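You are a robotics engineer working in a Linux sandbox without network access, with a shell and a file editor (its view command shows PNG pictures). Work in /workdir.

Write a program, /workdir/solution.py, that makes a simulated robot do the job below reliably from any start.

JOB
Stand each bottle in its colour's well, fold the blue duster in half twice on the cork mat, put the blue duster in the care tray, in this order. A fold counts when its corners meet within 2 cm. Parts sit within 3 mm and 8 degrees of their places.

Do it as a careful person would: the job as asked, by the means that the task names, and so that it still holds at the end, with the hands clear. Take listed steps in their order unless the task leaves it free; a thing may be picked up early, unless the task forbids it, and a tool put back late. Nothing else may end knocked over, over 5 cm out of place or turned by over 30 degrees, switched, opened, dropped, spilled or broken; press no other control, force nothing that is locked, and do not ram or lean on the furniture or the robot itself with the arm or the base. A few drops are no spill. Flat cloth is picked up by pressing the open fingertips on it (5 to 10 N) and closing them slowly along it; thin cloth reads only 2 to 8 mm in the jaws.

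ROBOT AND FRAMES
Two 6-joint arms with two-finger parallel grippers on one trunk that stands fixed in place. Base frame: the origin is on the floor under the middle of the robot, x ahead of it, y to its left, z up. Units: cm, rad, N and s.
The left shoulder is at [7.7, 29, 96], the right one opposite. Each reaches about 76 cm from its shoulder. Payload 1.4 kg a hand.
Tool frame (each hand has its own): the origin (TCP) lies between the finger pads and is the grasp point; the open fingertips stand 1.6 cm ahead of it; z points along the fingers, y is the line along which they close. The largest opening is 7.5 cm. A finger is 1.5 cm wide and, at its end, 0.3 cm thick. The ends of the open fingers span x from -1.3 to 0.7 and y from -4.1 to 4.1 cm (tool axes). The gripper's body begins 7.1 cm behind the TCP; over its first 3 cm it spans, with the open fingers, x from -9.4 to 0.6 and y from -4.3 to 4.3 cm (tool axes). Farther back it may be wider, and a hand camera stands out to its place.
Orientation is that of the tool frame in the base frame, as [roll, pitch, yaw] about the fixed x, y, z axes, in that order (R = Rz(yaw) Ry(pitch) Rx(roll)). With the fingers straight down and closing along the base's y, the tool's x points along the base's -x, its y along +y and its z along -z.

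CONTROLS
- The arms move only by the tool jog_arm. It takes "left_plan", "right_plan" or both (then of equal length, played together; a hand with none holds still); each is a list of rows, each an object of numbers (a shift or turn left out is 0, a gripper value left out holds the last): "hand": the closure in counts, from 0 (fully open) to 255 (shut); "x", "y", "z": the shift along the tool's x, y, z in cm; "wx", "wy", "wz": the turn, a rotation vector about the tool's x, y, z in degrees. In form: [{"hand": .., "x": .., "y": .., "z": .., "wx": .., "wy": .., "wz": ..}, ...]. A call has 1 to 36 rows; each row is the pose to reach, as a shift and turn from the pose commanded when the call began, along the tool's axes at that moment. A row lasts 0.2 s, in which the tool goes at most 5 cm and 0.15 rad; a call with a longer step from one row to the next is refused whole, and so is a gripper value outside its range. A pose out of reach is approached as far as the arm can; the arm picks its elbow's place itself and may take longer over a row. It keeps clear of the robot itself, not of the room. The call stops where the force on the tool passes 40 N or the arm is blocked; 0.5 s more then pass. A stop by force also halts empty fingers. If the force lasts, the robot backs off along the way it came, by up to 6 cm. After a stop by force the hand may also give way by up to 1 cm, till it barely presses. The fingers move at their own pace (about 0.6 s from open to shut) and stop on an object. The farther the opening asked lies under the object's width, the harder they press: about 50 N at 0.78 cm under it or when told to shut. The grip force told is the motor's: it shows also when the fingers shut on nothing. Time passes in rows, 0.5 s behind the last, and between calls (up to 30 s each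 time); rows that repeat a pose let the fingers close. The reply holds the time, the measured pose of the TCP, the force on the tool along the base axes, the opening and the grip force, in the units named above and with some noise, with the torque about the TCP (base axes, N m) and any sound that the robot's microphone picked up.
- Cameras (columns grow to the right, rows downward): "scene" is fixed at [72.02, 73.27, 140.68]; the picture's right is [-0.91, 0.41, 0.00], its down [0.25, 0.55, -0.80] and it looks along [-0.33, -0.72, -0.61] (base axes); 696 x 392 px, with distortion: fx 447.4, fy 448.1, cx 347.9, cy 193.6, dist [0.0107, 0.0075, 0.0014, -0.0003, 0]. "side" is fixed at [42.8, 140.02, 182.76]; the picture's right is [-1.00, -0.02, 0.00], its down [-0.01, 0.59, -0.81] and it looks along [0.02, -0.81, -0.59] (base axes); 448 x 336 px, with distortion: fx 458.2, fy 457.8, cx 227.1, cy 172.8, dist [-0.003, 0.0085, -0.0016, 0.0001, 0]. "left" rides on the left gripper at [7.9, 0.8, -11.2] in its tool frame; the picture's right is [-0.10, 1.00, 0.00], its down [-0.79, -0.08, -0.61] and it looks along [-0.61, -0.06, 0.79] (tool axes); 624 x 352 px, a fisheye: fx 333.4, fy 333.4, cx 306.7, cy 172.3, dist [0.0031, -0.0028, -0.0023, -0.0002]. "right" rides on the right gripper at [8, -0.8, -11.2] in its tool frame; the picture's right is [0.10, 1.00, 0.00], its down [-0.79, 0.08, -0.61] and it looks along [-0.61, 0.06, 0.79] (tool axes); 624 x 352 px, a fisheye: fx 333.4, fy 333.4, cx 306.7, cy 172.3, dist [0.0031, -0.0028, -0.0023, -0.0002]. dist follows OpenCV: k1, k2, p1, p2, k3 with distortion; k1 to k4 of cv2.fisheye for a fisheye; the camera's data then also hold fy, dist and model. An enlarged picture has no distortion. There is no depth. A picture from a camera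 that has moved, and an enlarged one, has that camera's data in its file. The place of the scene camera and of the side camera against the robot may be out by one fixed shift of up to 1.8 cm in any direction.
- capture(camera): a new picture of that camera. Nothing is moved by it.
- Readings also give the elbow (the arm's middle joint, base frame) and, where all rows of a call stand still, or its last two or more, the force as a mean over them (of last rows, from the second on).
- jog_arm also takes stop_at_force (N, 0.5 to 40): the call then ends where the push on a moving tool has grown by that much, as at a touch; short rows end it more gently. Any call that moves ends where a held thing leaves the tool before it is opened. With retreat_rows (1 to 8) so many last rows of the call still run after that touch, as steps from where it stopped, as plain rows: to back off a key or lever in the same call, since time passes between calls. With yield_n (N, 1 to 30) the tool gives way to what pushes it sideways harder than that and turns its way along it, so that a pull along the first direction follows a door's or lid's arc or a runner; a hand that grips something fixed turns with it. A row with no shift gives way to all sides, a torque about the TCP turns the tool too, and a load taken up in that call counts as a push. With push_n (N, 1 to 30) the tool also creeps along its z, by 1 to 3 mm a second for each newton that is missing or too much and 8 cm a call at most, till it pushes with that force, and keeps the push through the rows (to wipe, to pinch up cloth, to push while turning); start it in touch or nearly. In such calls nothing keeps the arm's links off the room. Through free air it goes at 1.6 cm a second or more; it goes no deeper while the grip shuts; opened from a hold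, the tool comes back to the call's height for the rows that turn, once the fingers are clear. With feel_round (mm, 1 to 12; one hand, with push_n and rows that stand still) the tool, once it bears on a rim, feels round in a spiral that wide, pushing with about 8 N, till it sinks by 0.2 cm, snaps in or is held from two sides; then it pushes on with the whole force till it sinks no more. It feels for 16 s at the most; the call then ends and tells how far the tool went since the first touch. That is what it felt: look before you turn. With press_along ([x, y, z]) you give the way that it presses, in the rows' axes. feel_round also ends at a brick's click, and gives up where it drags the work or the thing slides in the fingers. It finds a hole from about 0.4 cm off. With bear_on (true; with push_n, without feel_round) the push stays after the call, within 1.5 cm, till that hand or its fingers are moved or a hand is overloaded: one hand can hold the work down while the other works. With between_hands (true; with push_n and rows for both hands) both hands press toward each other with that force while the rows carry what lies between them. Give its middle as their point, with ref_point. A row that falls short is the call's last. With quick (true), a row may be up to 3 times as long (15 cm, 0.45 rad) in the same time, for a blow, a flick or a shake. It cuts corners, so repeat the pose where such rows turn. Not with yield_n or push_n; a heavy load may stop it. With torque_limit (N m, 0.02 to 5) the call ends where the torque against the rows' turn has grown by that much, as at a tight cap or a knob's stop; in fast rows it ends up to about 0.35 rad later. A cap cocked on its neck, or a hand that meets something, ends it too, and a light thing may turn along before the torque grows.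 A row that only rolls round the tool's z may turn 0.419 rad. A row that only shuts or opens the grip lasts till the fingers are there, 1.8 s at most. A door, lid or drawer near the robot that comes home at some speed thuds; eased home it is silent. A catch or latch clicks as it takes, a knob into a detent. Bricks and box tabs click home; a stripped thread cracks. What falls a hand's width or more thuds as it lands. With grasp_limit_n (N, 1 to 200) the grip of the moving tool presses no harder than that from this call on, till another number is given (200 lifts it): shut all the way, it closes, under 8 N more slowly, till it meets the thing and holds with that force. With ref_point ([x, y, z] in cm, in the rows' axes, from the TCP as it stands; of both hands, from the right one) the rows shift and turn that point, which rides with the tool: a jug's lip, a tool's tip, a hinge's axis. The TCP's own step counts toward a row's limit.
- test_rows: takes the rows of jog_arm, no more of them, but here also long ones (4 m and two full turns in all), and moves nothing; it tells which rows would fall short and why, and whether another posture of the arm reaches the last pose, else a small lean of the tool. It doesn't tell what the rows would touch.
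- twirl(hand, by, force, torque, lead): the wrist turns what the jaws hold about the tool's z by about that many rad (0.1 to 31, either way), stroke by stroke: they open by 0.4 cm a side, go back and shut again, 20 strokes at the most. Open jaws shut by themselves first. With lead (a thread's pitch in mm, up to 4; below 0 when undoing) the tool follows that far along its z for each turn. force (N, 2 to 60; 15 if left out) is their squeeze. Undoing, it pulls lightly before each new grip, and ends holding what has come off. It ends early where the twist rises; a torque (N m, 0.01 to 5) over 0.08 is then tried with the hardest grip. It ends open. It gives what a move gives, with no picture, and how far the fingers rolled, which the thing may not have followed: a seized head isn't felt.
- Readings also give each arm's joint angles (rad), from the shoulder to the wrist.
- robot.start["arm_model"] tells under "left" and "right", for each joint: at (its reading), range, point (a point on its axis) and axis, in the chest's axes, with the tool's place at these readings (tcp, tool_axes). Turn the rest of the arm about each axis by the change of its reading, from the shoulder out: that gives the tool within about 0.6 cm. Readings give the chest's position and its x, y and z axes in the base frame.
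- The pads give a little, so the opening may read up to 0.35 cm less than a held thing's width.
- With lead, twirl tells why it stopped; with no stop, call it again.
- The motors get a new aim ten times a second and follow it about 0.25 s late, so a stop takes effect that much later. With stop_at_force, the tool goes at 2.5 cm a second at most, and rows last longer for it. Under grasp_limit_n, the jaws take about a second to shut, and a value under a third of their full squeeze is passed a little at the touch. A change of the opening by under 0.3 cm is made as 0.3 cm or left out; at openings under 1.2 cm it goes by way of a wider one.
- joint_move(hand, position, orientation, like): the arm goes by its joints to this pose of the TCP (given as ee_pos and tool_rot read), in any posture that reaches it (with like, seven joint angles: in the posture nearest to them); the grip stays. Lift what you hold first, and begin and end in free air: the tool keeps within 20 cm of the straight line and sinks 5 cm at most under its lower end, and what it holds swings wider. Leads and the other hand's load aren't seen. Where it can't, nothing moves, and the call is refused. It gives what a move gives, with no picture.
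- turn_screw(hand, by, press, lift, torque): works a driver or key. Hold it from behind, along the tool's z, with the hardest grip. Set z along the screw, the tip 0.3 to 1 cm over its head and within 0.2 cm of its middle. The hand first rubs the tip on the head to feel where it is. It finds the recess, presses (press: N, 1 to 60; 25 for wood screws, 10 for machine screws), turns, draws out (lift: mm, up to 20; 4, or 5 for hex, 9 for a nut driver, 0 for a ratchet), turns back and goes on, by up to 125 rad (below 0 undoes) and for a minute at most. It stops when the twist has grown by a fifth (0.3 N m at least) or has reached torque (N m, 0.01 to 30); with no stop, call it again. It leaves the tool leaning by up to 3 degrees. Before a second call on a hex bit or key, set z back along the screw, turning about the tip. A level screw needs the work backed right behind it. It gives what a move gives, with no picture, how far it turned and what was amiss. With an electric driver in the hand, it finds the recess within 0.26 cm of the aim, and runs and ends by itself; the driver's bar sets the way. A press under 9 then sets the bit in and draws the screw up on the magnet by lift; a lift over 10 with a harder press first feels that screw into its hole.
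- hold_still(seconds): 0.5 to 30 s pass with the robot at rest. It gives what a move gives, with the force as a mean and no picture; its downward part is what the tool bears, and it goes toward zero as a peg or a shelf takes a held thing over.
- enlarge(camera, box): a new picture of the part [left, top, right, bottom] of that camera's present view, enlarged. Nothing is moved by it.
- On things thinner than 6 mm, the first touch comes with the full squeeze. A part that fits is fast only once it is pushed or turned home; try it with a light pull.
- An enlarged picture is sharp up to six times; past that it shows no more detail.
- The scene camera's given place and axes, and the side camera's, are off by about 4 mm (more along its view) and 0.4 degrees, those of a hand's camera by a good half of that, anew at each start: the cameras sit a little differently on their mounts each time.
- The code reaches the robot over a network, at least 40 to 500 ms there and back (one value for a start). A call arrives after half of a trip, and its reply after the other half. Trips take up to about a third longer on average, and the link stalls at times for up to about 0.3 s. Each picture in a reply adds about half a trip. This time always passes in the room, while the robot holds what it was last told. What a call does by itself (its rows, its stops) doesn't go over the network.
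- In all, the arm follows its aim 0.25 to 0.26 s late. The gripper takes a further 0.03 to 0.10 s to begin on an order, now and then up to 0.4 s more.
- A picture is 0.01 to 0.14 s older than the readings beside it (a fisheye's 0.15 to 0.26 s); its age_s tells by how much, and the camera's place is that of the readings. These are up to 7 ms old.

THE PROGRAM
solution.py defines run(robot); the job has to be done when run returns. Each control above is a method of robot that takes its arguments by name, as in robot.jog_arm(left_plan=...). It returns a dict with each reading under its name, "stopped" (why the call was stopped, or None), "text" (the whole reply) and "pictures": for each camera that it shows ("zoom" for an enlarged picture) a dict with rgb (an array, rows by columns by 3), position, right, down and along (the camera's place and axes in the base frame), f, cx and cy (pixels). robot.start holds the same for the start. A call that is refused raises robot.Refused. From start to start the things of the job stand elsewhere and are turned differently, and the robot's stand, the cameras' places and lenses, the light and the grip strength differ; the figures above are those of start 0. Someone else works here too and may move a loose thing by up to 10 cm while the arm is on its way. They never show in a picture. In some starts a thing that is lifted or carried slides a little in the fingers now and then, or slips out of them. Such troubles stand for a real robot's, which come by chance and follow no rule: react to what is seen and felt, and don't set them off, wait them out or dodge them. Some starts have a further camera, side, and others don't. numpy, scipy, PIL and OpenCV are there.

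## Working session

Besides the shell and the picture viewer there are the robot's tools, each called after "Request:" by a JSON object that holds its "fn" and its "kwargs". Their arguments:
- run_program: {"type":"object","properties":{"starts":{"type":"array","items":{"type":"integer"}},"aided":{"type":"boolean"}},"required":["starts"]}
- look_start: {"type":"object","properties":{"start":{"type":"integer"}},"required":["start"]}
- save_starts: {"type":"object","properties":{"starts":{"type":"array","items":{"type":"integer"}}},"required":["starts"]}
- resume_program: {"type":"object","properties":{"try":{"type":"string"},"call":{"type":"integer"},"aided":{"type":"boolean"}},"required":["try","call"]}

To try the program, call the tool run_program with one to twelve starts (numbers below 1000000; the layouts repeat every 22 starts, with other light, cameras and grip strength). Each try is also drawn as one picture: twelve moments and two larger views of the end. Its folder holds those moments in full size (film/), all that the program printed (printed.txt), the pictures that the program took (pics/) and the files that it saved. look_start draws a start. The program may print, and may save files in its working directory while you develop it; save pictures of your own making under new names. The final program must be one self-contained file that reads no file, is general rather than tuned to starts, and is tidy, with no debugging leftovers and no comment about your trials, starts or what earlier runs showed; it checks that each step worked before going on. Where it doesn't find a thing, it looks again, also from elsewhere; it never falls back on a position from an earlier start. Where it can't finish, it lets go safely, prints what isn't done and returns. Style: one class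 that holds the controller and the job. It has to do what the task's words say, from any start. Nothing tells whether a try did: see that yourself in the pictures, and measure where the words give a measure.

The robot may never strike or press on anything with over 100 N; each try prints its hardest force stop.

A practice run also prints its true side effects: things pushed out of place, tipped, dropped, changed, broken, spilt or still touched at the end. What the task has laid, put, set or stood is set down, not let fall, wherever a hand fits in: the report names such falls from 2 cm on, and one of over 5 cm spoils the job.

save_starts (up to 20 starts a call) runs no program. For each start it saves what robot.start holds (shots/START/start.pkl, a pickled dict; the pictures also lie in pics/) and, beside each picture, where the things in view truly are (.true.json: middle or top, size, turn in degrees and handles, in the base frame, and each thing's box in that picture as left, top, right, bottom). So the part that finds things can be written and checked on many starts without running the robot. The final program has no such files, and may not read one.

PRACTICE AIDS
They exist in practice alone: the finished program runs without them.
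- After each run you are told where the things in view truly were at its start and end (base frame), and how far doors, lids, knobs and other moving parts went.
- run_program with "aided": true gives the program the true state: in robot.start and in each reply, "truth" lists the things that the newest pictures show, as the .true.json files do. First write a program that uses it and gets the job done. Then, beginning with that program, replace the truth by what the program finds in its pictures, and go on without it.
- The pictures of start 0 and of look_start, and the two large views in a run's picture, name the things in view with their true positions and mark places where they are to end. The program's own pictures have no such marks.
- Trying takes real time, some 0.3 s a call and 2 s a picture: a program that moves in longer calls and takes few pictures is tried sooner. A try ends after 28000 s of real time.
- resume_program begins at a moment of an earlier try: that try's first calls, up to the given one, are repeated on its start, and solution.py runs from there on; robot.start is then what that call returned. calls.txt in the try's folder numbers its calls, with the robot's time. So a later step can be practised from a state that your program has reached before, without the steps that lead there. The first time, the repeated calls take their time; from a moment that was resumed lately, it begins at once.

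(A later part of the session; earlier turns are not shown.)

```bash
cd /workdir; cat src/40_bottles.py
```

```text
    # ------------------------------------------------------------ bottles and wells

    def search_well(self, colour, views, centre, half, step):
        """The best match of a coloured ring at the tray's height, and how much of it shows."""
        grid = at_height(plane_grid(centre, half + 4, step), self.bench + TRAY_HEIGHT)
        radius = norm(plane_grid(np.zeros(2), 4, step))
        ring = (radius > RING_RADII[0]) & (radius < RING_RADII[1])
        around = ~ring & (radius > 1.2) & (radius < 3.6)
        template = (ring / ring.sum() - around / around.sum()).astype(np.float32)
        scores = [cv2.filter2D(shows_colour(sample(view.rgb, project(view, grid)), colour)
                               .astype(np.float32), -1, template) for view in views]
        best = np.argmax(sum(np.maximum(score, 0) for score in scores))
        return grid.reshape(-1, 3)[best], max(score.flat[best] for score in scores)

    def find_well(self, colour, views):
        """Look for a well's ring and note its place. Tells whether it was seen."""
        place, score = self.search_well(colour, views, self.mat - [0, 20, 0], 45, 0.25)
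        if score > 0.25:
            self.wells[colour] = self.search_well(colour, views, place, 0.5, 0.05)[0]
        return score > 0.25

    def search_fallen(self, colour, views, expected=None):
        """The foot and the axis of the best match of a lying bottle, and its scores. With an
        `expected` axis, only those near to it are tried."""
        grid = at_height(plane_grid(self.mat - [0, 20, 0], 45, 0.3), self.bench + 3)
        shares = sum(shows_colour(sample(view.rgb, project(view, grid)), colour) * 1.0 for view in views)
        label = self.ground(grid.reshape(-1, 3)[ndimage.uniform_filter(shares, 11).argmax()])
        matches = []
        angles = np.arange(0, 2 * np.pi, 0.15) if expected is None else bearing(expected) + np.linspace(-0.6, 0.6, 13)
        for axis in at_height(direction(angles).T, 0):
            feet = at_height(plane_grid(label - np.mean(LABEL_SPAN) * axis, 3, 0.3), label[2] + BOTTLE_RADIUS)
            matches.append((*match_bottle(colour, views, feet, axis), axis))
        return max(matches, key=lambda match: match[1].sum())

    def find_bottle(self, colour, views, expected=None):
        """Look for a bottle and note where it stands or lies. Tells whether it was seen."""
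        feet = at_height(plane_grid(self.mat - [0, 20, 0], 42, 0.3), self.bench + TRAY_FLOOR / 2)
        foot, scores = match_bottle(colour, views, feet, UP)
        self.lying.pop(colour, None)
        if colour in self.dropped:
            end, lying_scores, axis = self.search_fallen(colour, views, expected)
            if lying_scores.sum() > scores.sum() and lying_scores.max() > max(scores.max() - 0.15, 0.45):
                end, axis, _ = fit_rims(colour, views, bottle_rim, end, axis, [0.6, 0.6, 0.2, 0.08])
                self.lying[colour] = end, unit(axis * [1, 1, 0])
                self.bottles.pop(colour, None)
                return True
        if scores.max() > 0.45:
            foot = at_height(foot, self.bench + TRAY_FLOOR) if colour in self.seated else self.ground(foot)
            self.bottles[colour] = fit_rims(colour, views, bottle_rim, foot, UP, [0.6, 0.6, 0.2, 1e-3])[0]
        return scores.max() > 0.45

    def find_tray(self, views):
        """Find the wells, by their rings or the bottles in them, and from these the tray.

        Tells whether all were seen."""
        for colour in COLOURS:
            if not (self.find_bottle if colour in self.seated else self.find_well)(colour, views):
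                return False
            if colour in self.seated:
                self.wells[colour] = at_height(self.bottles[colour], self.bench + TRAY_HEIGHT)
        rings = np.array(list(self.wells.values()))[:, :2]
        middle = rings.mean(0)
        if norm(rings - middle).max() > 9:
            return False
        away = across(np.linalg.svd(rings - middle)[2][0])
        away *= np.sign(away @ middle)
        self.tray = SimpleNamespace(middle=middle - WELLS_FROM_TRAY_MIDDLE * away,
                                    bed=middle - WELLS_FROM_TRAY_BED * away, yaw=bearing(away))
        return True

    def find_kit(self, views, held=None):
        """Find the tray and the bottles. Tells whether all were seen."""
        loose = [colour for colour in COLOURS if colour not in self.seated and colour != held]
        return self.find_tray(views) and all(self.find_bottle(colour, views) for colour in loose)

    def seek_kit(self):
        """Look for bottles and tray, from more and more places till all are found."""
        for heading in (None, 0.3, -0.1, 0.7):
            if heading is not None:
                self.park("right", heading=heading)
            if norm(self.views["right"].tool[0] - self.reading("right")[0]) > 0.5:
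                self.look("right")
            if self.find_kit([*map(self.look, self.fixed), self.views["right"]]):
                return
        raise Unfinished("a bottle or its well was not found")

    def room(self, pose, opening, colour):
        """Least gap between the right hand and all but one bottle, less for want of reach."""
        gap = self.clearance(*self.body("right", pose, opening), ignore=colour)
        return min(gap, 1.5) + 20 * min(self.margin("right", pose) - 0.12, 0)

    def best_hold(self, colour, foot, tilt):
        """The roomiest pose of this lean round a bottle standing at `foot`, and its merit."""
        point, options = foot + BOTTLE_GRASP_HEIGHT * UP, []
        for aside in (0, 0.2, -0.2, 0.4, -0.4, 0.65, -0.65, 1.0, -1.0):
            axes = tool_axes(self.outward("right", point) + aside, tilt)
            places = [point + CARRY_HEIGHT * UP, *np.linspace(point, point - STAND_OFF * axes[:, 2], 4)]
            room = min(self.room((place, axes), BOTTLE_OPENING, colour) for place in places)
            options.append((room - 0.5 * abs(aside), (point, axes)))
        return max(options, key=lambda option: option[0])

    def plan_bottle(self, colour):
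        """The best lean to take a bottle and to stand it in its well, and its merit. A lean in
        which that bottle has been missed counts for less."""
        feet = self.bottles[colour], at_height(self.wells[colour], self.bench + TRAY_FLOOR)
        steepest = FLATTEST_HOLD if self.past_rim(feet[0]) > 0 else 1.1
        return max((min(self.best_hold(colour, foot, tilt)[0] for foot in feet) - 0.4 * abs(tilt - 0.45)
                    - 0.5 * (tilt > FLATTEST_HOLD) - 0.2 * self.missed_holds.count((colour, tilt)), tilt)
                   for tilt in np.arange(0.05, steepest, 0.1))

    def take_bottle(self, colour, tilt):
        """Come up to a bottle, look again, and grip it. Tells whether it is held."""
        point, axes = self.best_hold(colour, self.bottles[colour], tilt)[1]
        self.travel({"right": (point - STAND_OFF * axes[:, 2], axes)}, BOTTLE_OPENING)
        expected, view = self.bottles[colour], self.look("right")
        self.find_bottle(colour, [view])
        found = self.bottles.get(colour, expected)
        if found is expected or norm(found - expected) > 1.5:
            self.stand_back(colour)
            return False
        point = self.ground(found) + BOTTLE_GRASP_HEIGHT * UP
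        if self.move({"right": [(point, axes)]}, speed=2.5) is None:
            self.settle({"right": (point, axes)}, 0.25)
            self.set_fingers(["right"], 0, grasp_limit_n=BOTTLE_GRIP)
            if self.holds_bottle():
                del self.bottles[colour]
                up = self.pose("right")[1][2]
                self.grip = -BOTTLE_GRASP_HEIGHT * up, up
                return True
        self.let_go_of_bottle()
        self.stand_back(colour)
        return False

    def stand_back(self, colour):
        """After a mishap with a bottle, go where the hand's camera overlooks the tray."""
        self.dropped.add(colour)
        self.travel({"right": self.overlook("right", self.tray.middle)}, FULL_OPENING)

    def holds_bottle(self):
        return abs(self.opening("right") - 2 * BOTTLE_RADIUS) < 0.6

    def let_go_of_bottle(self, opening=BOTTLE_OPENING - 0.5):
        self.set_fingers(["right"], opening)
        self.shift("right", -STAND_OFF * self.pose("right")[1][:, 2])

    def watch_bottle(self, colour):
        """Note how the held bottle sits in the fingers, as its foot and its axis in tool axes."""
        view, (position, axes), fits = self.look("right"), self.pose("right"), []
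        for slide in (0, 1.5, 3.0, 4.5):
            fits.append(fit_rims(colour, [view], bottle_rim,
                                 position + axes @ (self.grip[0] - slide * self.grip[1]),
                                 axes @ self.grip[1], [0.5, 0.5, 0.7, 0.06]))
            if fits[-1][2] > 0.7:
                break
        foot, axis, share = max(fits, key=lambda fit: fit[2])
        if share > 0.55:
            self.grip = (foot - position) @ axes, axis @ axes

    def slide(self):
        """How far the held bottle has slid down in the fingers."""
        return -self.grip[0] @ self.grip[1] - BOTTLE_GRASP_HEIGHT

    def bottle_path(self, goal):
        """Poses that take the held bottle to this one, round what stands in the way."""
        position, axes = self.pose("right")
        start, spin = at_height(position, goal[0][2]), turn_vector(axes.T @ goal[1])
        vias = at_height(plane_grid((start + goal[0]) / 2, 12, 4), start[2]).reshape(-1, 3)
        ways = [[via] for via in sorted(vias, key=lambda p: norm(p - start) + norm(p - goal[0]))]
        for way in ways + [[place + BOTTLE_HEIGHT * UP for place in (start, goal[0])]]:
            places = np.array([start, *way, goal[0]])
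            parts = np.r_[0, np.cumsum(norm(np.diff(places, axis=0)))] + 1e-6
            path = [(np.array([np.interp(part, parts, values) for values in places.T]),
                     axes @ turn(spin * part / parts[-1]))
                    for part in np.linspace(0, parts[-1], int(parts[-1] / 2.1) + 2)]
            if all(self.clearance(pose[0][None] - 2 * UP, BOTTLE_RADIUS) > 1.2
                   and self.room(pose, 2 * BOTTLE_RADIUS, None) > 0.3 for pose in path[2:-1]):
                break
        return path

    def carry_bottle(self, colour, goal):
        """Take the held bottle to a pose, low over the bench. Wherever it could catch on the tray,
        go in short legs and look before each whether it has slid; if it has slid far, stop where
        it can be stood. Tells whether it got there."""
        path = self.bottle_path(goal)
        risky = [abs(self.past_rim(position)) < BOTTLE_RADIUS + 1 for position, _ in path]
        stops = [0]
        for k in range(1, len(path)):
            if risky[k] and (len(stops) == 1 or k - stops[-1] > 1):
                stops.append(k)
        for first, last in zip(stops, stops[1:] + [len(path)]):
            before = self.slide()
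            if first:
                self.watch_bottle(colour)
                if self.slide() > LONGEST_SLIDE and not risky[first - 1]:
                    return False
            leg = path[first - (first > 0 and self.slide() > before + 0.5):last]
            self.move({"right": [(position + self.slide() * UP, axes) for position, axes in leg]})
            if not self.holds_bottle():
                return False
        return True

    def sight_well(self, colour):
        """The middle of the well's ring in the last picture of the held bottle, or None."""
        view, (position, axes) = self.views["right"], self.pose("right")
        girth = at_height(direction(np.arange(0, 2 * np.pi, 0.4)).T, 0) * (BOTTLE_RADIUS + 0.12)
        blank_out(view, np.array([position + axes @ (self.grip[0] + z * self.grip[1]) + girth
                                  for z in (0, CAP_SPAN[0])]))
        ring = self.search_well(colour, [view], self.wells[colour], 2.0, 0.1)[0]
        ring, _, share = fit_rims(colour, [view], ring_rim, ring, UP, [0.6, 0.6, 0.4, 1e-3])
        return ring if share > 0.15 else None

    def lower_bottle(self, ring):
        """Lower the held bottle into the ring, and up again if it meets the rim. Tells if it's in."""
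        axes, grip = self.pose("right")[1], self.grip
        lean = np.cross(axes @ grip[1], UP)
        axes = turn(unit(lean) * max(norm(lean) - 0.025, 0)) @ axes

        def step_to(height):
            self.move({"right": [(ring + height * UP - axes @ grip[0], axes)]}, speed=0.7)
            position, turned = self.pose("right")
            return position + turned @ grip[0] - ring

        off = step_to(1.4)
        for _ in range(6):
            if norm(off[:2]) < 0.15 and off[2] < 0.8 or norm(off[:2]) > 1:
                break
            off = step_to(max(min(off[2] - 0.4, 0.7), min(off[2], 0.3)))
        depth = TRAY_HEIGHT - TRAY_FLOOR
        if norm(off[:2]) < 0.5 and any(step_to(-1.0)[2] < -0.55 for _ in range(2)):
            if any(step_to(-depth - 0.1)[2] < 0.6 - depth for _ in range(2)):
                return True
        self.shift("right", (1.8 - off[2] + depth) * UP)
        return False

    def bring_bottle(self, colour, tilt, short):
        """Carry the held bottle to a place this far short of its well, and look at it there.

        Tells whether it got there."""
        floor = at_height(self.wells[colour], self.bench + TRAY_FLOOR)
        point, axes = self.best_hold(colour, floor, tilt)[1]
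        point = point + at_height(-short * direction(self.tray.yaw), CARRY_HEIGHT)
        if not self.carry_bottle(colour, (point, axes)):
            return False
        self.watch_bottle(colour)
        return True

    def seat_bottle(self, colour, tilt):
        """Carry the held bottle over the tray's floor, look whether the tray is still there, put
        the bottle in its well and let go. Where that fails, the bottle has slid, or the hand lies
        too flat to see the well, stand it on the tray's floor to be taken anew."""
        for attempt in range(4):
            if (not self.bring_bottle(colour, tilt, 12) or tilt > FLATTEST_HOLD
                    or self.slide() > LONGEST_SLIDE or attempt == 3):
                break
            self.find_kit([self.look(name) for name in self.fixed], colour)
            if not self.bring_bottle(colour, tilt, 0):
                break
            ring = self.sight_well(colour)
            if self.slide() <= LONGEST_SLIDE and ring is not None and self.lower_bottle(ring):
                self.let_go_of_bottle()
                foot, axis, share = fit_rims(colour, [self.look("right")], bottle_rim,
                                             self.ground(ring), UP, [0.5, 0.5, 0.7, 0.01])
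                if share > 0.3 and norm(foot - self.ground(ring)) < 1.2:
                    self.seated.add(colour)
                    self.dropped.discard(colour)
                return
            if not self.holds_bottle():
                break
        if self.holds_bottle():
            self.set_bottle_down()
        self.let_go_of_bottle()
        self.stand_back(colour)

    def set_bottle_down(self):
        (position, axes), (foot, axis) = self.pose("right"), self.grip
        floor = self.ground(position + axes @ foot)
        axes = turn(np.cross(axes @ axis, UP)) @ axes
        for height in (1.2, -0.2):
            self.move({"right": [(floor + height * UP - axes @ foot, axes)]}, speed=1.0)

    def holds_on_fallen(self, colour):
        """Ways to grip a lying bottle by its body or its cap: their merits, the poses, and the
        widths that the fingers meet."""
        foot, axis = self.lying[colour]
        side = np.cross(UP, axis)
        for (height, radius), along, aside, sense in itertools.product(
                ((7.0, BOTTLE_RADIUS), (CAP_MIDDLE, CAP_RADIUS)), (0.7, 0.4, 0, -0.4, -0.8),
                (0, 0.3, -0.3, 0.6, -0.6), (1, -1)):
            axes = turn(axis * aside) @ turn(side * along) @ np.c_[-sense * axis, sense * side, -UP]
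            point = foot + height * axis - 0.7 * axes[:, 2]
            if radius == BOTTLE_RADIUS or along < 0.5:
                room = min(self.room((point - back * axes[:, 2], axes), 2 * radius + 1, None)
                           for back in (0, STAND_OFF))
                yield min(room, 0.6) - 0.3 * abs(aside) + 0.2 * radius, (point, axes), 2 * radius

    def plan_raising(self, colour):
        """The best hold on a lying bottle, its width, and the pose that then stands it on the
        tray's floor. Where none does, that pose lays it across the floor for a better hold."""
        foot, axis = self.lying[colour]
        ahead, options = at_height(direction(self.tray.yaw), 0), []
        frame, left = np.c_[axis, np.cross(UP, axis), UP], np.cross(UP, ahead)
        floors = [self.ground(self.tray.bed) + x * ahead + y * left for x, y in ((0, 0), (-2, 6), (-2, -6))]
        ends = [(0, floor, turn(UP * spin) @ np.c_[UP, left, -ahead])
                for floor in floors for spin in np.arange(0, 2 * np.pi, 0.35)]
        ends += [(-0.8, floor - 5.4 * way + BOTTLE_RADIUS * UP, np.c_[way, np.cross(UP, way), UP])
                 for floor in floors[:1] for way in (left, -left)]
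        for merit, (point, axes), width in sorted(self.holds_on_fallen(colour), key=lambda hold: -hold[0]):
            for bonus, end, turned in ends:
                if options and merit + bonus <= max(option[0] for option in options):
                    continue
                goal = end + turned @ frame.T @ (point - foot), turned @ frame.T @ axes
                room = min(self.room((place, goal[1]), width + 1, None) for place in (
                    goal[0], goal[0] + SWING_HEIGHT * UP, goal[0] - STAND_OFF * goal[1][:, 2]))
                options.append((merit + bonus + min(room - 0.4, 0), (point, axes), width, goal))
        return max(options, key=lambda option: option[0])

    def raise_bottle(self, colour):
        """Take a fallen bottle, turn it in the air and set it down in the tray."""
        merit, (point, axes), width, goal = self.plan_raising(colour)
        self.travel({"right": (point - STAND_OFF * axes[:, 2], axes)}, BOTTLE_OPENING)
        foot, axis = self.lying[colour]
        if self.find_bottle(colour, [self.look("right")], axis) and colour in self.lying:
            (seen_foot, seen_axis), height = self.lying[colour], (point - foot) @ axis
            shift = seen_foot - foot + height * (seen_axis - axis)
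            if norm(shift) < 2 and seen_axis @ axis > 0.95:
                point, axes = point + shift * [1, 1, 0], turn(np.cross(axis, seen_axis)) @ axes
                for back in (3.0, 0.0):
                    self.move({"right": [(point - back * axes[:, 2], axes)]}, 2.0, width + 1)
                    self.settle({"right": (point - back * axes[:, 2], axes)}, 0.25)
                self.set_fingers(["right"], 0, grasp_limit_n=BOTTLE_GRIP)
                if abs(self.opening("right") - width) < 0.6 and not self.shift("right", SWING_HEIGHT * UP):
                    if not self.travel({"right": (goal[0] + SWING_HEIGHT * UP, goal[1])}):
                        for height, speed in ((1.5, 3.0), (-0.2, 0.8)):
                            self.move({"right": [(goal[0] + height * UP, goal[1])]}, speed)
                self.let_go_of_bottle(width + 1.5)
        self.stand_back(colour)

    def stand_bottles(self):
        for _ in range(24):
            self.seek_kit()
            self.seated |= {colour for colour, foot in self.bottles.items()
                            if norm(foot[:2] - self.wells[colour][:2]) < 1.2}
            if len(self.seated) == len(COLOURS):
                return
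            if self.lying:
                self.raise_bottle(next(iter(self.lying)))
                continue
            plans = {colour: self.plan_bottle(colour) for colour in COLOURS if colour not in self.seated}
            colour = max(plans, key=lambda c: plans[c][0] - 0.02 * self.bottles[c][0])
            if self.take_bottle(colour, plans[colour][1]):
                self.seat_bottle(colour, plans[colour][1])
            else:
                self.missed_holds.append((colour, plans[colour][1]))
        raise Unfinished("a bottle could not be stood in its well")
```

```bash
cd /workdir; cat src/50_duster.py
```

```text
    # ------------------------------------------------------------ seeing the duster

    def duster_votes(self, view, grid):
        """For cells on the mat's plane: 1 where a view shows the duster, -1 where it shows none."""
        cells = self.on_mat(grid, 0.1 + 0.4 * (self.past_rim(grid) > 0))
        rgb = np.nan_to_num(sample(view.rgb, project(view, cells)))
        warm, light = warmth(rgb), rgb.sum(-1)
        doubt = 0.07 * (light < 130)
        inside = MAT_SIDE / 2 - abs((grid - self.mat[:2]) @ turn(UP * self.mat_yaw)[:2, :2]).max(-1)
        bare = np.where(inside > 0.3, warm > 0.06 + doubt, (warm > -0.07) & (light > 220) & (light < 560))
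        return (warm < -0.08 - doubt).astype(np.float32) - bare

    def look_at_duster(self, hands, fixed):
        """Map the duster from the cameras of these hands and these fixed ones."""
        grid = plane_grid(self.duster_place, 34, MAP_STEP)
        around = at_height(rectangle(self.duster_place, 0, 50), self.mat[2])
        views = [self.look_closer(name, around) for name in fixed]
        views += [self.look(hand) for hand in hands]
        votes = np.array([self.duster_votes(view, grid) for view in views])
        mask = ndimage.binary_opening((votes.max(0) > 0) & (votes.min(0) >= 0), iterations=2)
        parts, count = ndimage.label(mask)
        if count == 0:
            return None
        mask = ndimage.binary_fill_holes(parts == 1 + np.bincount(parts[mask])[1:].argmax())
        return make_map(grid, mask, ~votes.any(0))

    def overlook(self, hand, point):
        """A pose from which a hand's camera sees the place past its own fingers."""
        base = self.arms[hand].base[:2]
        place = base + unit(point - base) * np.clip(norm(point - base) - 19, 20, 42)
        place[1] = min(place[1], -8) if hand == "right" else max(place[1], 12)
        return self.reachable(hand, at_height(place, self.mat[2] + 29), 0.2)

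    def survey_duster(self, keeper=None):
        """Stand back and map the duster; look from elsewhere too where a part is hidden.

        The `keeper` is a hand that goes on holding it."""
        free = [hand for hand in HANDS if hand != keeper]
        for attempt, hands in enumerate((free[:1], free[:1], free)):
            place = self.work_place() + [6, DUSTER_SIDE / 2] if keeper else self.duster_place
            self.travel({hand: self.overlook(hand, place) if hand in hands
                         else self.lookout(hand, 0.1) for hand in free}, FULL_OPENING)
            duster = self.look_at_duster(hands, self.fixed)
            if duster is not None:
                self.duster_place = duster.middle
                if keeper or duster.hidden < 3 or attempt == 2:
                    return duster
        raise Unfinished("the duster was not found")

    def examine(self, keeper=None):
        """Let go of the duster, unless a `keeper` is to hold it, and map it."""
        if self.state["t"] > LONGEST_JOB:
            raise Unfinished("the duster did not come to lie neatly in time")
        if not keeper:
            self.let_go(HANDS)
        return self.survey_duster(keeper)

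    def shift_seen(self, hand, duster, point, sight):
        """How far a hand's camera sees the duster's outline, within `sight` of a point, off the
        map's; or None if the duster isn't there any more, unless a new map has shown it there again."""
        view, flat, reach = self.look(hand), duster.box.filled > 0.95, 6
        missing = (self.duster_votes(view, duster.grid)[duster.depth_at(duster.grid) > 0.8] < 0).mean()
        votes = self.duster_votes(view, plane_grid(point, sight, MAP_STEP))
        depth = duster.depth_at(plane_grid(point, sight + reach * MAP_STEP, MAP_STEP))
        match = cv2.matchTemplate(np.sign(depth).astype(np.float32), votes, cv2.TM_CCORR)
        depth = depth[reach:-reach, reach:-reach]
        misfit = (abs(votes).sum() - match) / 2 / (abs(votes[abs(depth) < 0.5]).sum() + 1)
        shifts = -plane_grid(np.zeros(2), reach * MAP_STEP, MAP_STEP)
        best = (misfit + 0.04 * norm(shifts) ** 2).argmin()
        fits = misfit.flat[best] < 0.45
        near = (votes[depth > 0] < 0).mean() < 0.2 and misfit.flat[best] < 3 - 2 * flat
        if (flat and missing > 0.045 or not (fits or near)) and norm(duster.middle - self.missed_at) > 0.7:
            self.missed_at = duster.middle
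            return None
        return shifts.reshape(-1, 2)[best] * fits

    # ------------------------------------------------------------ pinching the duster

    def on_mat(self, place, height=0.0):
        return at_height(place, self.mat[2] + height)

    def rim_seen(self, view, starts, way):
        """How far from some points on the duster a view shows its rim along a way, or NaN."""
        steps = np.arange(0, 14, 0.1)
        votes = self.duster_votes(view, starts[:, None] + steps[:, None] * way)
        rims = [steps[last] for line in votes for last in [np.cumsum(line - 0.01).argmax()]
                if line[last] > 0 and line[last:last + 12].sum() < 0]
        return np.mean(rims) if rims else np.nan

    def halves_seen(self, hand, along, distances):
        """How far the duster reaches to the left and to the right of a held ridge, at some
        distances along that."""
        view, starts = self.look(hand), self.tip(hand)[:2] + np.outer(distances, along)
        return [6 + self.rim_seen(view, starts + 6 * way, way) for way in (across(along), -across(along))]

    def pinch_stances(self, spots, holding=()):
        """The stances in which hands pinch at their spots, or None if there are none. A hand
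        that is `holding` the duster keeps its fingertips in place and leans to make room."""
        places = [{hand: self.tip(hand) for hand in holding} for _ in range(2 + bool(holding))]
        wishes = {hand: self.stance(hand) for hand in holding}
        for hand, spot in spots.items():
            outward = self.outward(hand, spot.anchor)
            facing = 0.6 * outward + wrap(bearing(spot.inward) + np.pi / 2 - 0.6 * outward, np.pi)
            widest = spot.anchor - spot.inward * spot.slide * max(spot.width, spot.end) / 2
            places[0][hand] = self.on_mat(widest + (spot.end > 0) * direction(outward), 3.0 if spot.end else 1.5)
            places[1][hand] = self.on_mat(spot.anchor + 0.5 * direction(outward), -0.5)
            for place in places[2:]:
                place[hand] = places[0][hand] + 4 * UP
            wishes[hand] = np.r_[spot.lean, facing if spot.facing is None else spot.facing]
        stances, lack = self.stances_for(places, wishes, level=spots)
        fit = all(norm(stances[hand][:2]) < 1.05 and abs(stances[hand][2] - wishes[hand][2]) < 0.85
                  for hand in spots)
        return stances if fit and lack < 0.9 else None

    def hover(self, places, height, stances):
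        """Poses that hold hands' fingertips over places on the mat."""
        return {hand: self.tip_pose(self.on_mat(place, height), stances[hand])
                for hand, place in places.items()}

    def press(self, hand, spot):
        """Bear on the duster and shut the fingers; in a scoop, the outer one does the sliding
        and is kept lower by the thickness of the layers.

        The wrist is turned against the give that the push causes in it."""
        (position, axes), tip, arm = self.pose(hand), self.tip(hand), self.arms[hand]
        wrist = forward(arm, inverse(arm, position, axes)[0])[2][3]
        hinge = at_height(across(direction(self.outward(hand, wrist))), 0)
        spin = -WRIST_GIVE * spot.push * (np.cross(tip - wrist, UP) @ hinge) * hinge
        swing, down = np.cross(spin, position - wrist), (self.mat[2] - 0.8 - tip[2]) * UP
        closing = at_height(unit(axes[:2, 1]) * np.sign(axes[:2, 1] @ spot.inward), 0)

        def row(sunk, braced, opening):
            tilt = turn(np.cross(closing, UP) * np.arcsin(spot.step / max(opening, 2.2)) * min(2 * sunk, 1))
            still = tip + closing * spot.slide * spot.width / 2 + max(spot.step, 0) * UP
            moved = still - tilt @ (tip - position + closing * spot.slide * opening / 2) - position
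            return make_row((moved + down * sunk + swing * braced) @ axes,
                            turn_vector(turn(spin * braced) @ tilt) @ axes, opening)

        rows = [row(sunk, braced, spot.width)
                for sunk, braced in ((0.25, 0), (0.5, 0), (0.75, 0.1), (1, 0.5), *[(1, 1)] * 4)]
        rows += [row(1, 1, opening)
                 for opening in np.linspace(spot.width, spot.end, int(abs(spot.width - spot.end) / 0.55) + 1)[1:]]
        self.jog({hand: rows}, push_n=spot.push, press_along=(-UP @ axes).tolist(), grasp_limit_n=200)
        if not spot.end:
            self.set_fingers([hand], 0)
        return swing, spin

    def ease_up(self, braces, height):
        """Take back the push and the wrists' turn of a pinch, and lift by about this height."""
        plans = {}
        for hand, (swing, spin) in braces.items():
            axes = self.pose(hand)[1]
            plans[hand] = [make_row(part * ((height + 2) * UP - swing) @ axes, -part * spin @ axes)
                           for part in (0.33, 0.67, 1)]
        self.jog(plans)

    def pinch(self, spots, stances, duster, lift):
        """Pinch the duster at a spot for each hand and lift it a little. Tells whether all hold it."""
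        for hand in stances.keys() - spots.keys():
            if norm(stances[hand] - self.stance(hand)) > 0.05:
                self.move({hand: [self.tip_pose(self.tip(hand), stances[hand])]})
        places = {}
        for hand, spot in spots.items():
            closing = unit(stance_axes(stances[hand])[:2, 1])
            places[hand] = spot.anchor - closing * np.sign(closing @ spot.inward) * spot.slide * spot.width / 2
        above = self.stances_for([{hand: self.on_mat(places[hand], 7) for hand in spots}], stances, stances)[0]
        self.travel(self.hover(places, 7, above), max(spot.width for spot in spots.values()))
        for hand, spot in spots.items():
            shift = self.shift_seen(hand, duster, places[hand], spot.sight)
            if shift is None or norm(self.tip(hand)[:2] - places[hand]) > 4:
                return False
            places[hand] += shift
        for height in (2.0, 0.9):
            self.move({hand: [pose] for hand, pose in self.hover(places, height, stances).items()}, speed=2.5)
        if any(norm(self.tip(hand) - self.on_mat(places[hand])) > 3.5 for hand in spots):
            return False
        braces = {}
        for hand, spot in spots.items():
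            braces[hand] = self.press(hand, spot)
        self.ease_up(braces, lift)
        return self.holds_duster(*spots)

    def try_pinch(self, spots, duster, lift=2.5):
        stances = self.pinch_stances(spots)
        return stances is not None and self.pinch(spots, stances, duster, lift)

    def holds_duster(self, *hands):
        return all(0.06 < self.opening(hand) < 2.5 for hand in hands)

    def span(self):
        return norm(self.tip("left") - self.tip("right"))

    def sweep(self, lanes, way, path, wishes, speed=2.5):
        """Lead fingertips side by side along a way, through distances from their lanes' starts
        and heights over the mat."""
        return self.lead({hand: [self.on_mat(start + distance * way, height) for distance, height in path]
                          for hand, start in lanes.items()}, wishes, speed)

    def release(self, wipes, opening=3.0):
        """Open hands, stroke the tips that they held flat by these shifts, and lift them clear."""
        stances = {hand: self.stance(hand) for hand in wipes}
        self.set_fingers(wipes, opening)
        self.lead({hand: [self.tip(hand) + at_height(wipe, 0), self.tip(hand) + at_height(1.2 * wipe, 6)]
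                   for hand, wipe in wipes.items()}, stances, speed=2.5)

    def let_go(self, hands):
        """Set down what these hands may hold of the duster, open them and lift them clear."""
        holders = [hand for hand in hands if self.holds_duster(hand)]
        self.sweep({hand: self.tip(hand)[:2] for hand in holders}, AHEAD, [(0, 1.5)], None)
        if low := [hand for hand in hands if self.tip(hand)[2] < self.mat[2] + 5]:
            self.release({hand: 2 * AHEAD * (hand in holders) for hand in low}, 4.5)
```

```bash
cd /workdir; cat src/60_fold.py
```

```text
    # ------------------------------------------------------------ opening the duster

    def work_place(self):
        """Where the open duster's near right corner belongs: on the mat, with all in reach."""
        corner = rectangle(self.mat, self.mat_yaw, MAT_SIDE - 2.6)[0]
        return np.array([max(corner[0], self.arms["right"].base[0] + 28), corner[1]])

    def hang(self, wishes):
        """Lift the duster clear of the mat, square it to the robot and pull it taut.

        Returns the span between the hands, or 0 if only one holds it."""
        tips = np.array([self.tip(hand) for hand in wishes])
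        first, half = tips.mean(0), (tips[0] - tips[-1]) * [0.5, 0.5, 0]
        last = self.on_mat(self.work_place() + [-6, DUSTER_SIDE / 2], DUSTER_SIDE + 3.5)
        spin = UP * wrap(np.pi / 2 - bearing(half))
        self.lead({hand: [first + (last - first) * [part ** 2, part, np.sin(part * np.pi / 2)]
                          + side * turn(spin * part) @ half for part in (0.25, 0.5, 0.75, 1)]
                   for hand, side in zip(wishes, (1, -1))}, wishes)
        if self.holds_duster(*HANDS):
            half = np.array([0, 0.7 * DUSTER_SIDE, 0])
            self.lead({"left": [last + half], "right": [last - half]}, wishes, stop_at_force=TAUT_FORCE)
        return self.span() * self.holds_duster(*HANDS)

    def draw_out(self, wishes, by_corners):
        """Hang the duster up and draw it out over the mat, as far as what hangs under the hands
        is long: away from the robot, so that its free corners come to lie near.

        If it is held `by_corners` and these are a side apart, lay it down toward the robot and
        let go of it."""
        span = self.hang(wishes) - TAUT_STRETCH
        if idle := [hand for hand in HANDS if not self.holds_duster(hand)]:
            self.park(*idle)
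        right = self.work_place() + [0, 9 if idle else np.clip((DUSTER_SIDE - span) / 2, -2, 5)]
        lanes = {"left": right + [0, 6 if idle else max(span, 18)], "right": right}
        lanes = {hand: lanes[hand] for hand in HANDS if hand not in idle}
        self.duster_place = self.work_place() + DUSTER_SIDE / 2
        if by_corners and 23 < span < DUSTER_SIDE:
            self.sweep(lanes, AHEAD, DRAW_BACK[:2], wishes, 3.5)
            self.sweep(lanes, AHEAD, DRAW_BACK[2:], {hand: wishes[hand] + [0.6, 0, 0] for hand in wishes}, 3.5)
            self.release({hand: 1.5 * np.array([-1, side]) for hand, side in SIDES.items()})
        else:
            path = DRAW_BY_CORNER if idle else DRAW_BY_DIAGONAL if span > DUSTER_SIDE else DRAW_BY_EDGE
            self.sweep(lanes, AHEAD, path, wishes, 3.5)

    def take_tip(self, hand, duster, cost, holding, bite):
        """Pinch the best tip of the outline that the hand can reach. Tells whether there was one."""
        for tip in tips_by(duster, cost)[:3]:
            spots = {hand: spot_at_tip(duster, tip, bite)}
            apart = all(norm(spots[hand].anchor - self.tip(other)[:2]) > 8 for other in holding)
            if stances := apart and self.pinch_stances(spots, holding):
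                self.pinch(spots, stances, duster, 1.5)
                return True
        return False

    def take_trailing_corner(self, hand, keeper, duster):
        """Pinch the tip that lies nearest to the robot while the `keeper` holds the duster."""
        def cost(tips):
            return tips[:, 0] + 0.15 * abs(tips[:, 1] - self.tip(keeper)[1])

        if self.take_tip(hand, duster, cost, [keeper], 2.2) and not self.holds_duster(hand):
            self.take_tip(hand, self.survey_duster(keeper), cost, [keeper], 2.8)
        return self.holds_duster(hand)

    def spread(self, duster, keeper):
        """Hang the duster up by two tips and draw it out. Returns the hand that still holds it.

        What hangs lowest and then trails is a corner. The free hand takes that, and the other
        lets go in its turn, till the two hold the ends of one edge."""
        if keeper:
            order = keeper, OTHER[keeper]
            if not self.take_trailing_corner(OTHER[keeper], keeper, duster):
                return None
            by_corners, self.holds_corner = self.holds_corner, True
        else:
            order = "right", "left"
            by_corners = self.holds_corner = duster.area > 0.77 * DUSTER_SIDE ** 2
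            for hand in order:
                self.take_tip(hand, duster, lambda tips: 0.5 * tips[:, 0] - SIDES[hand] * tips[:, 1],
                              list(filter(self.holds_duster, HANDS)), 2.6)
        holders = list(filter(self.holds_duster, HANDS))
        if not holders:
            return None
        spin = wrap(np.pi / 2 - bearing(self.tip("left") - self.tip("right"))) * (len(holders) - 1)
        if len(holders) == 1:
            self.park(OTHER[holders[0]])
        self.draw_out({hand: upright(np.clip(self.stance(hand)[2] + spin, -1.2, 1.2)) for hand in holders},
                      by_corners)
        holders = list(filter(self.holds_duster, order))
        self.let_go(holders[:-1])
        return holders[-1] if holders else None

    def iron_corners(self, duster, curled):
        """Stroke the open duster's curled corners flat: one finger holds, the other goes outward."""
        for shares in curled:
            hand, start = HANDS[1 - shares[1]], max(5.6, 2 * duster.shortfalls[shares] + 1.5)
            spot = scoop(duster.box.at(*shares), inward_from(duster.box, shares), start, 1.3,
                         step=-0.1, end=min(start + 1, 7.3))
            self.try_pinch({hand: spot}, duster, 3.0)
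            if shares != curled[-1]:
                self.park(hand)

    def take_out(self):
        """Lift the duster out of the tray and lay it on the mat."""
        duster = self.look_into_tray()
        if duster and self.try_pinch({"right": ridge(duster.middle, direction(self.tray.yaw), 5.0, 0.4)}, duster):
            self.lead({"right": [self.on_mat(duster.middle - [3, 0], 26)]})
            self.draw_out({"right": upright(0.4)}, False)

    # ------------------------------------------------------------ folding the duster

    def lay_down(self, lanes, facings, lean):
        """Lift the duster by a crease, so that its halves hang side by side, and draw it down on
        the mat toward the robot. Tells whether it was held to the end."""
        self.sweep({hand: self.tip(hand)[:2] for hand in lanes}, AHEAD, [(0, DRAW_BY_CREASE[0][1])], None, 3)
        for path, tilt in ((DRAW_BY_CREASE[:1], 0.2), (DRAW_BY_CREASE[1:], lean)):
            self.sweep(lanes, AHEAD, path, {hand: np.r_[tilt * AHEAD, facings[hand]] for hand in lanes}, 3)
        held = self.holds_duster(*lanes)
        self.release(dict.fromkeys(lanes, -1.5 * AHEAD))
        self.duster_place = np.mean(list(lanes.values()), 0) + (HALF_SIDE / 2 - 2) * AHEAD
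        return held

    def lay_strip(self, span):
        """Lay down the halved duster that the hands hold at both ends of its crease."""
        crease = self.work_place() + [5, DUSTER_SIDE / 2]
        return self.lay_down({hand: crease + [0, side * span / 2] for hand, side in SIDES.items()},
                             {hand: -side * np.pi / 2 for hand, side in SIDES.items()}, 0.7)

    def fold_in_half(self, duster):
        """Pinch the open duster at both ends of its middle line, lift that and lay it down. Tells
        whether it came to that.

        If a pinch misses the middle, the next one there is begun a little aside."""
        box = duster.box
        spots = {hand: ridge(box.at(0.5, 0.5 + side * 0.43) + side * self.nudges[hand] * box.ahead,
                             -side * box.left, 4.5) for hand, side in SIDES.items()}
        if not self.try_pinch(spots, duster):
            return False
        for hand, side in SIDES.items():
            left, right = self.halves_seen(hand, -side * box.left, [1.5, 2.5, 3.5])
            self.nudges[hand] = 0.3 * np.sign(left - right) if abs(left - right) > 1.4 else 0.0
        return not any(self.nudges.values()) and self.lay_strip(self.span())

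    def fold_once(self):
        """Spread the duster till it lies open and flat, and fold it in half."""
        keeper, ironed, misses = None, False, 0
        while True:
            duster = self.examine(keeper)
            flat = not keeper and misses < 4 and has_size(duster.box, [DUSTER_SIDE - 0.2] * 2, 0.955)
            curled = [shares for shares, short in duster.shortfalls.items()
                      if short > (1.8 if shares == (1, 0) else 1.0)]
            if keeper and duster.area > 0.7 * DUSTER_SIDE ** 2:
                keeper = None
            elif not keeper and self.past_rim(duster.middle) > 0:
                self.take_out()
            elif flat and curled and not ironed:
                self.iron_corners(duster, curled)
                ironed = True
            elif flat and max(duster.shortfalls.values()) < 2.2:
                if self.fold_in_half(duster):
                    return
                misses += 1
            else:
                keeper, ironed, misses = self.spread(duster, keeper), False, 0

    def lay_strip_again(self, duster):
        """Take the halved duster at both ends of its crease, pull that taut and lay it down anew."""
        box = duster.box
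        spots = {hand: scoop(box.at(0, 0.5 + side * 0.41), box.ahead, 2.2, 3.8,
                             bearing(box.ahead) - side * np.pi / 2, step=0.15) for hand, side in SIDES.items()}
        if self.try_pinch(spots, duster):
            stances = {hand: self.stance(hand) for hand in HANDS}
            middle = np.mean([self.tip(hand) for hand in HANDS], 0)[:2] + 3 * box.ahead
            self.sweep({hand: self.tip(hand)[:2] for hand in HANDS}, AHEAD, [(3, 10)], stances)
            self.lead({hand: [self.on_mat(middle + side * 0.55 * DUSTER_SIDE * box.left, 10)]
                       for hand, side in SIDES.items()}, stances, stop_at_force=TAUT_FORCE)
            if self.holds_duster(*HANDS):
                self.lay_strip(self.span() - TAUT_STRETCH)

    def nip(self, hand, place, facing):
        """Let go of a standing ridge, straddle it at another place, shut the fingers on it and
        lift it a little."""
        stance = self.stances_for([{hand: self.on_mat(place, NIP_HEIGHT)}], {hand: upright(facing)},
                                  {hand: self.stance(hand)}, [hand])[0][hand]
        self.set_fingers([hand], 5.0)
        poses = [self.tip_pose(self.on_mat(place, level), stance) for level in (4, NIP_HEIGHT + 1, NIP_HEIGHT)]
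        position, axes = self.pose(hand)
        self.move({hand: [(position + 1.5 * UP, axes), *poses[:2]]}, 2.0)
        self.settle({hand: poses[2]}, 0.2)
        self.jog({hand: [make_row(opening=opening) for opening in (4, 3, 2, 1, 0, 0, 0)]})
        self.shift(hand, UP)

    def fold_strip(self, duster):
        """Raise a ridge across the middle of the halved duster, lift it by that and lay it down.
        Tells whether it came to that.

        Only at the first crease does a pinch take both layers. The ridge that it leaves is pinched
        again farther along, and must have drawn in both halves alike and far enough."""
        box, start = duster.box, duster.box.at(0, 0.5)
        aside = self.strip_nudge - 0.3 * direction(self.outward("left", start)) @ box.left
        if not self.try_pinch({"left": ridge(start + 0.3 * box.ahead + aside * box.left, box.ahead, 6.0)}, duster):
            return False
        start += box.left * ((self.tip("left")[:2] - start) @ box.left)
        self.nip("left", start + 6.5 * box.ahead, bearing(box.ahead))
        left, right = self.halves_seen("left", box.ahead, [0.0])
        if abs(left - right) > 1.7:
            self.strip_nudge = np.clip(self.strip_nudge + 0.2 * np.sign(left - right), -0.4, 0.4)
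            return False
        if left + right > DUSTER_SIDE - 3.85 or not self.holds_duster("left") or self.opening("left") > 0.75:
            return False
        end = np.minimum(self.work_place() + [9, 21], self.mat[:2] + [-1.5, 5])
        return self.lay_down({"left": end}, {"left": np.pi / 2}, 0.9)

    def fold_again(self):
        """Fold the halved duster in half, once it lies neatly. Tells whether it came to that."""
        for _ in range(10):
            duster = self.examine()
            if abs(duster.box.size[0] - HALF_SIDE) > 1.5 or duster.box.size[1] < 20:
                break
            if not has_size(duster.box, [HALF_SIDE, DUSTER_SIDE], 0.985) or max(duster.shortfalls.values()) > 1.5:
                self.lay_strip_again(duster)
            elif self.fold_strip(duster):
                return True
        return False

    def take_middle(self, hand, duster):
        """Pinch the folded duster at the corner where its creases meet: all layers are joined there."""
        inward = inward_from(duster.box, (0, 0))
        rim = duster.box.at(0, 0) + duster.shortfalls[0, 0] * inward
        return self.try_pinch({hand: scoop(rim, inward, 2.4, 4.2, step=0.3)}, duster, 1.5)

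    def draw_even(self):
        """Draw the folded duster along the mat by the corner where its creases meet, which pulls
        the slack out of its layers and brings it within both hands' reach. Tells whether it did."""
        for _ in range(3):
            duster = self.examine()
            if self.beyond_mending(duster):
                break
            self.park("right", heading=-0.5)
            if self.take_middle("left", duster):
                way = inward_from(duster.box, (0, 0))
                end = self.tip("left")[:2] - 12 * way
                self.sweep({"left": end}, way, DRAW_EVEN, {"left": np.r_[0.6 * way, self.stance("left")[2]]})
                self.release({"left": -1.2 * way})
                self.duster_place = end + 9 * way
                return True
        return False

    def push_corners_together(self, hand, duster):
        """Shut the fingers across the folded duster's free corners, clear of the tray's rim."""
        inward = inward_from(duster.box, (1, 1))
        place = duster.box.at(1, 1) + max(2.4, duster.shortfalls[1, 1] + 1.0) * inward
        widths = [width for width in (7.0, 6.0, 5.0)
                  if abs(self.past_rim(place + np.outer([-width / 2, width / 2], across(inward)))).min() > 1.5]
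        if widths:
            lean = 0.65 * (self.past_rim(place) > 0)
            self.try_pinch({hand: ridge(place, -inward, widths[0], lean)}, duster, 0.5)
            if self.tip(hand)[2] < self.mat[2] + 5:
                self.release({hand: np.zeros(2)}, 1.5)

    def leeway(self):
        """How untidy the folded duster may look: the more, the longer the job has taken."""
        return NEAT * 2 ** (self.state["t"] // PATIENCE)

    def beyond_mending(self, duster):
        return duster is None or untidiness(duster) > self.leeway() + 1.5

    def square_up(self, hand, look):
        """Push the folded duster's corners together till it looks neat. Tells whether it does."""
        duster = look()
        for pushes in range(4):
            if self.beyond_mending(duster) or pushes >= 2 and untidiness(duster) < NEAT:
                break
            self.push_corners_together(hand, duster)
            duster = look()
        return duster is not None and untidiness(duster) < self.leeway()

    # ------------------------------------------------------------ stowing the duster

    def look_into_tray(self):
        """Map the duster along the bed's diagonal, between the fingers; None if it isn't in the bed."""
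        facing = self.tray.yaw + 0.85
        tip = self.on_mat(self.tray.bed - 9 * direction(facing), 20)
        stance = self.stances_for([{"right": tip}], {"right": upright(facing)})[0]["right"]
        self.travel({"left": self.lookout("left", 0.1), "right": self.tip_pose(tip, stance)}, FULL_OPENING)
        duster = self.look_at_duster(["right"], [])
        return duster if duster and self.past_rim(duster.middle) > 0 else None

    def stow(self):
        """Take the folded duster by the corner where its creases meet and draw it over the rim
        into the tray. Tells whether it came to that."""
        for _ in range(3):
            duster = self.examine()
            if self.beyond_mending(duster):
                break
            if self.take_middle("right", duster):
                inward = inward_from(duster.box, (0, 0))
                self.sweep({"right": self.tip("right")[:2]}, -inward, [(2, 3), (4, 6)],
                           {"right": np.r_[0.3 * inward, self.stance("right")[2]]})
                self.find_tray([self.look(name) for name in self.fixed])
                axes = np.array([direction(self.tray.yaw), across(direction(self.tray.yaw))])
                way = [self.on_mat(self.tray.bed + np.array(place) @ axes, height) for *place, height in DRAW_INTO_TRAY]
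                diagonal = unit(axes.sum(0))
                self.lead({"right": way}, {"right": np.r_[0.5 * diagonal, self.tray.yaw - np.pi / 4]}, 2.5)
                self.release({"right": -1.2 * diagonal})
                self.duster_place = self.tray.bed
                return True
        return False

    def fold_and_stow_duster(self):
        """Fold the duster twice and put it in the tray; begin anew where a step has left it untidy."""
        while True:
            self.fold_once()
            if (self.fold_again() and self.draw_even() and self.square_up("left", self.examine)
                    and self.stow() and self.square_up("right", self.look_into_tray)):
                return

    # ------------------------------------------------------------ the job

    def let_go_safely(self):
        if self.tray is not None:
            if self.holds_bottle():
                self.set_bottle_down()
                self.let_go_of_bottle()
            self.let_go(HANDS)
            self.park(*HANDS)

    def carry_out(self):
        """Do the steps in their order, each anew after a trouble; tell what is left undone."""
        steps = {"find the cork mat": self.get_bearings,
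                 "stand each bottle in its well": self.stand_bottles,
                 "fold the duster twice and put it in the tray": self.fold_and_stow_duster}
        troubles = []
        while steps and len(troubles) < 3 and self.state["t"] < LONGEST_JOB:
            name = next(iter(steps))
            try:
                steps[name]()
                del steps[name]
            except (Unfinished, self.robot.Refused) as trouble:
                troubles.append(str(trouble))
                with contextlib.suppress(self.robot.Refused):
                    self.let_go_safely()
        if steps:
            print(f"Not done: {'; '.join(steps)}. Troubles: {'; '.join(troubles)}.")
        else:
            print("The bottles stand in their wells and the folded duster lies in the tray.")


def run(robot):
    CareKitJob(robot).carry_out()
```

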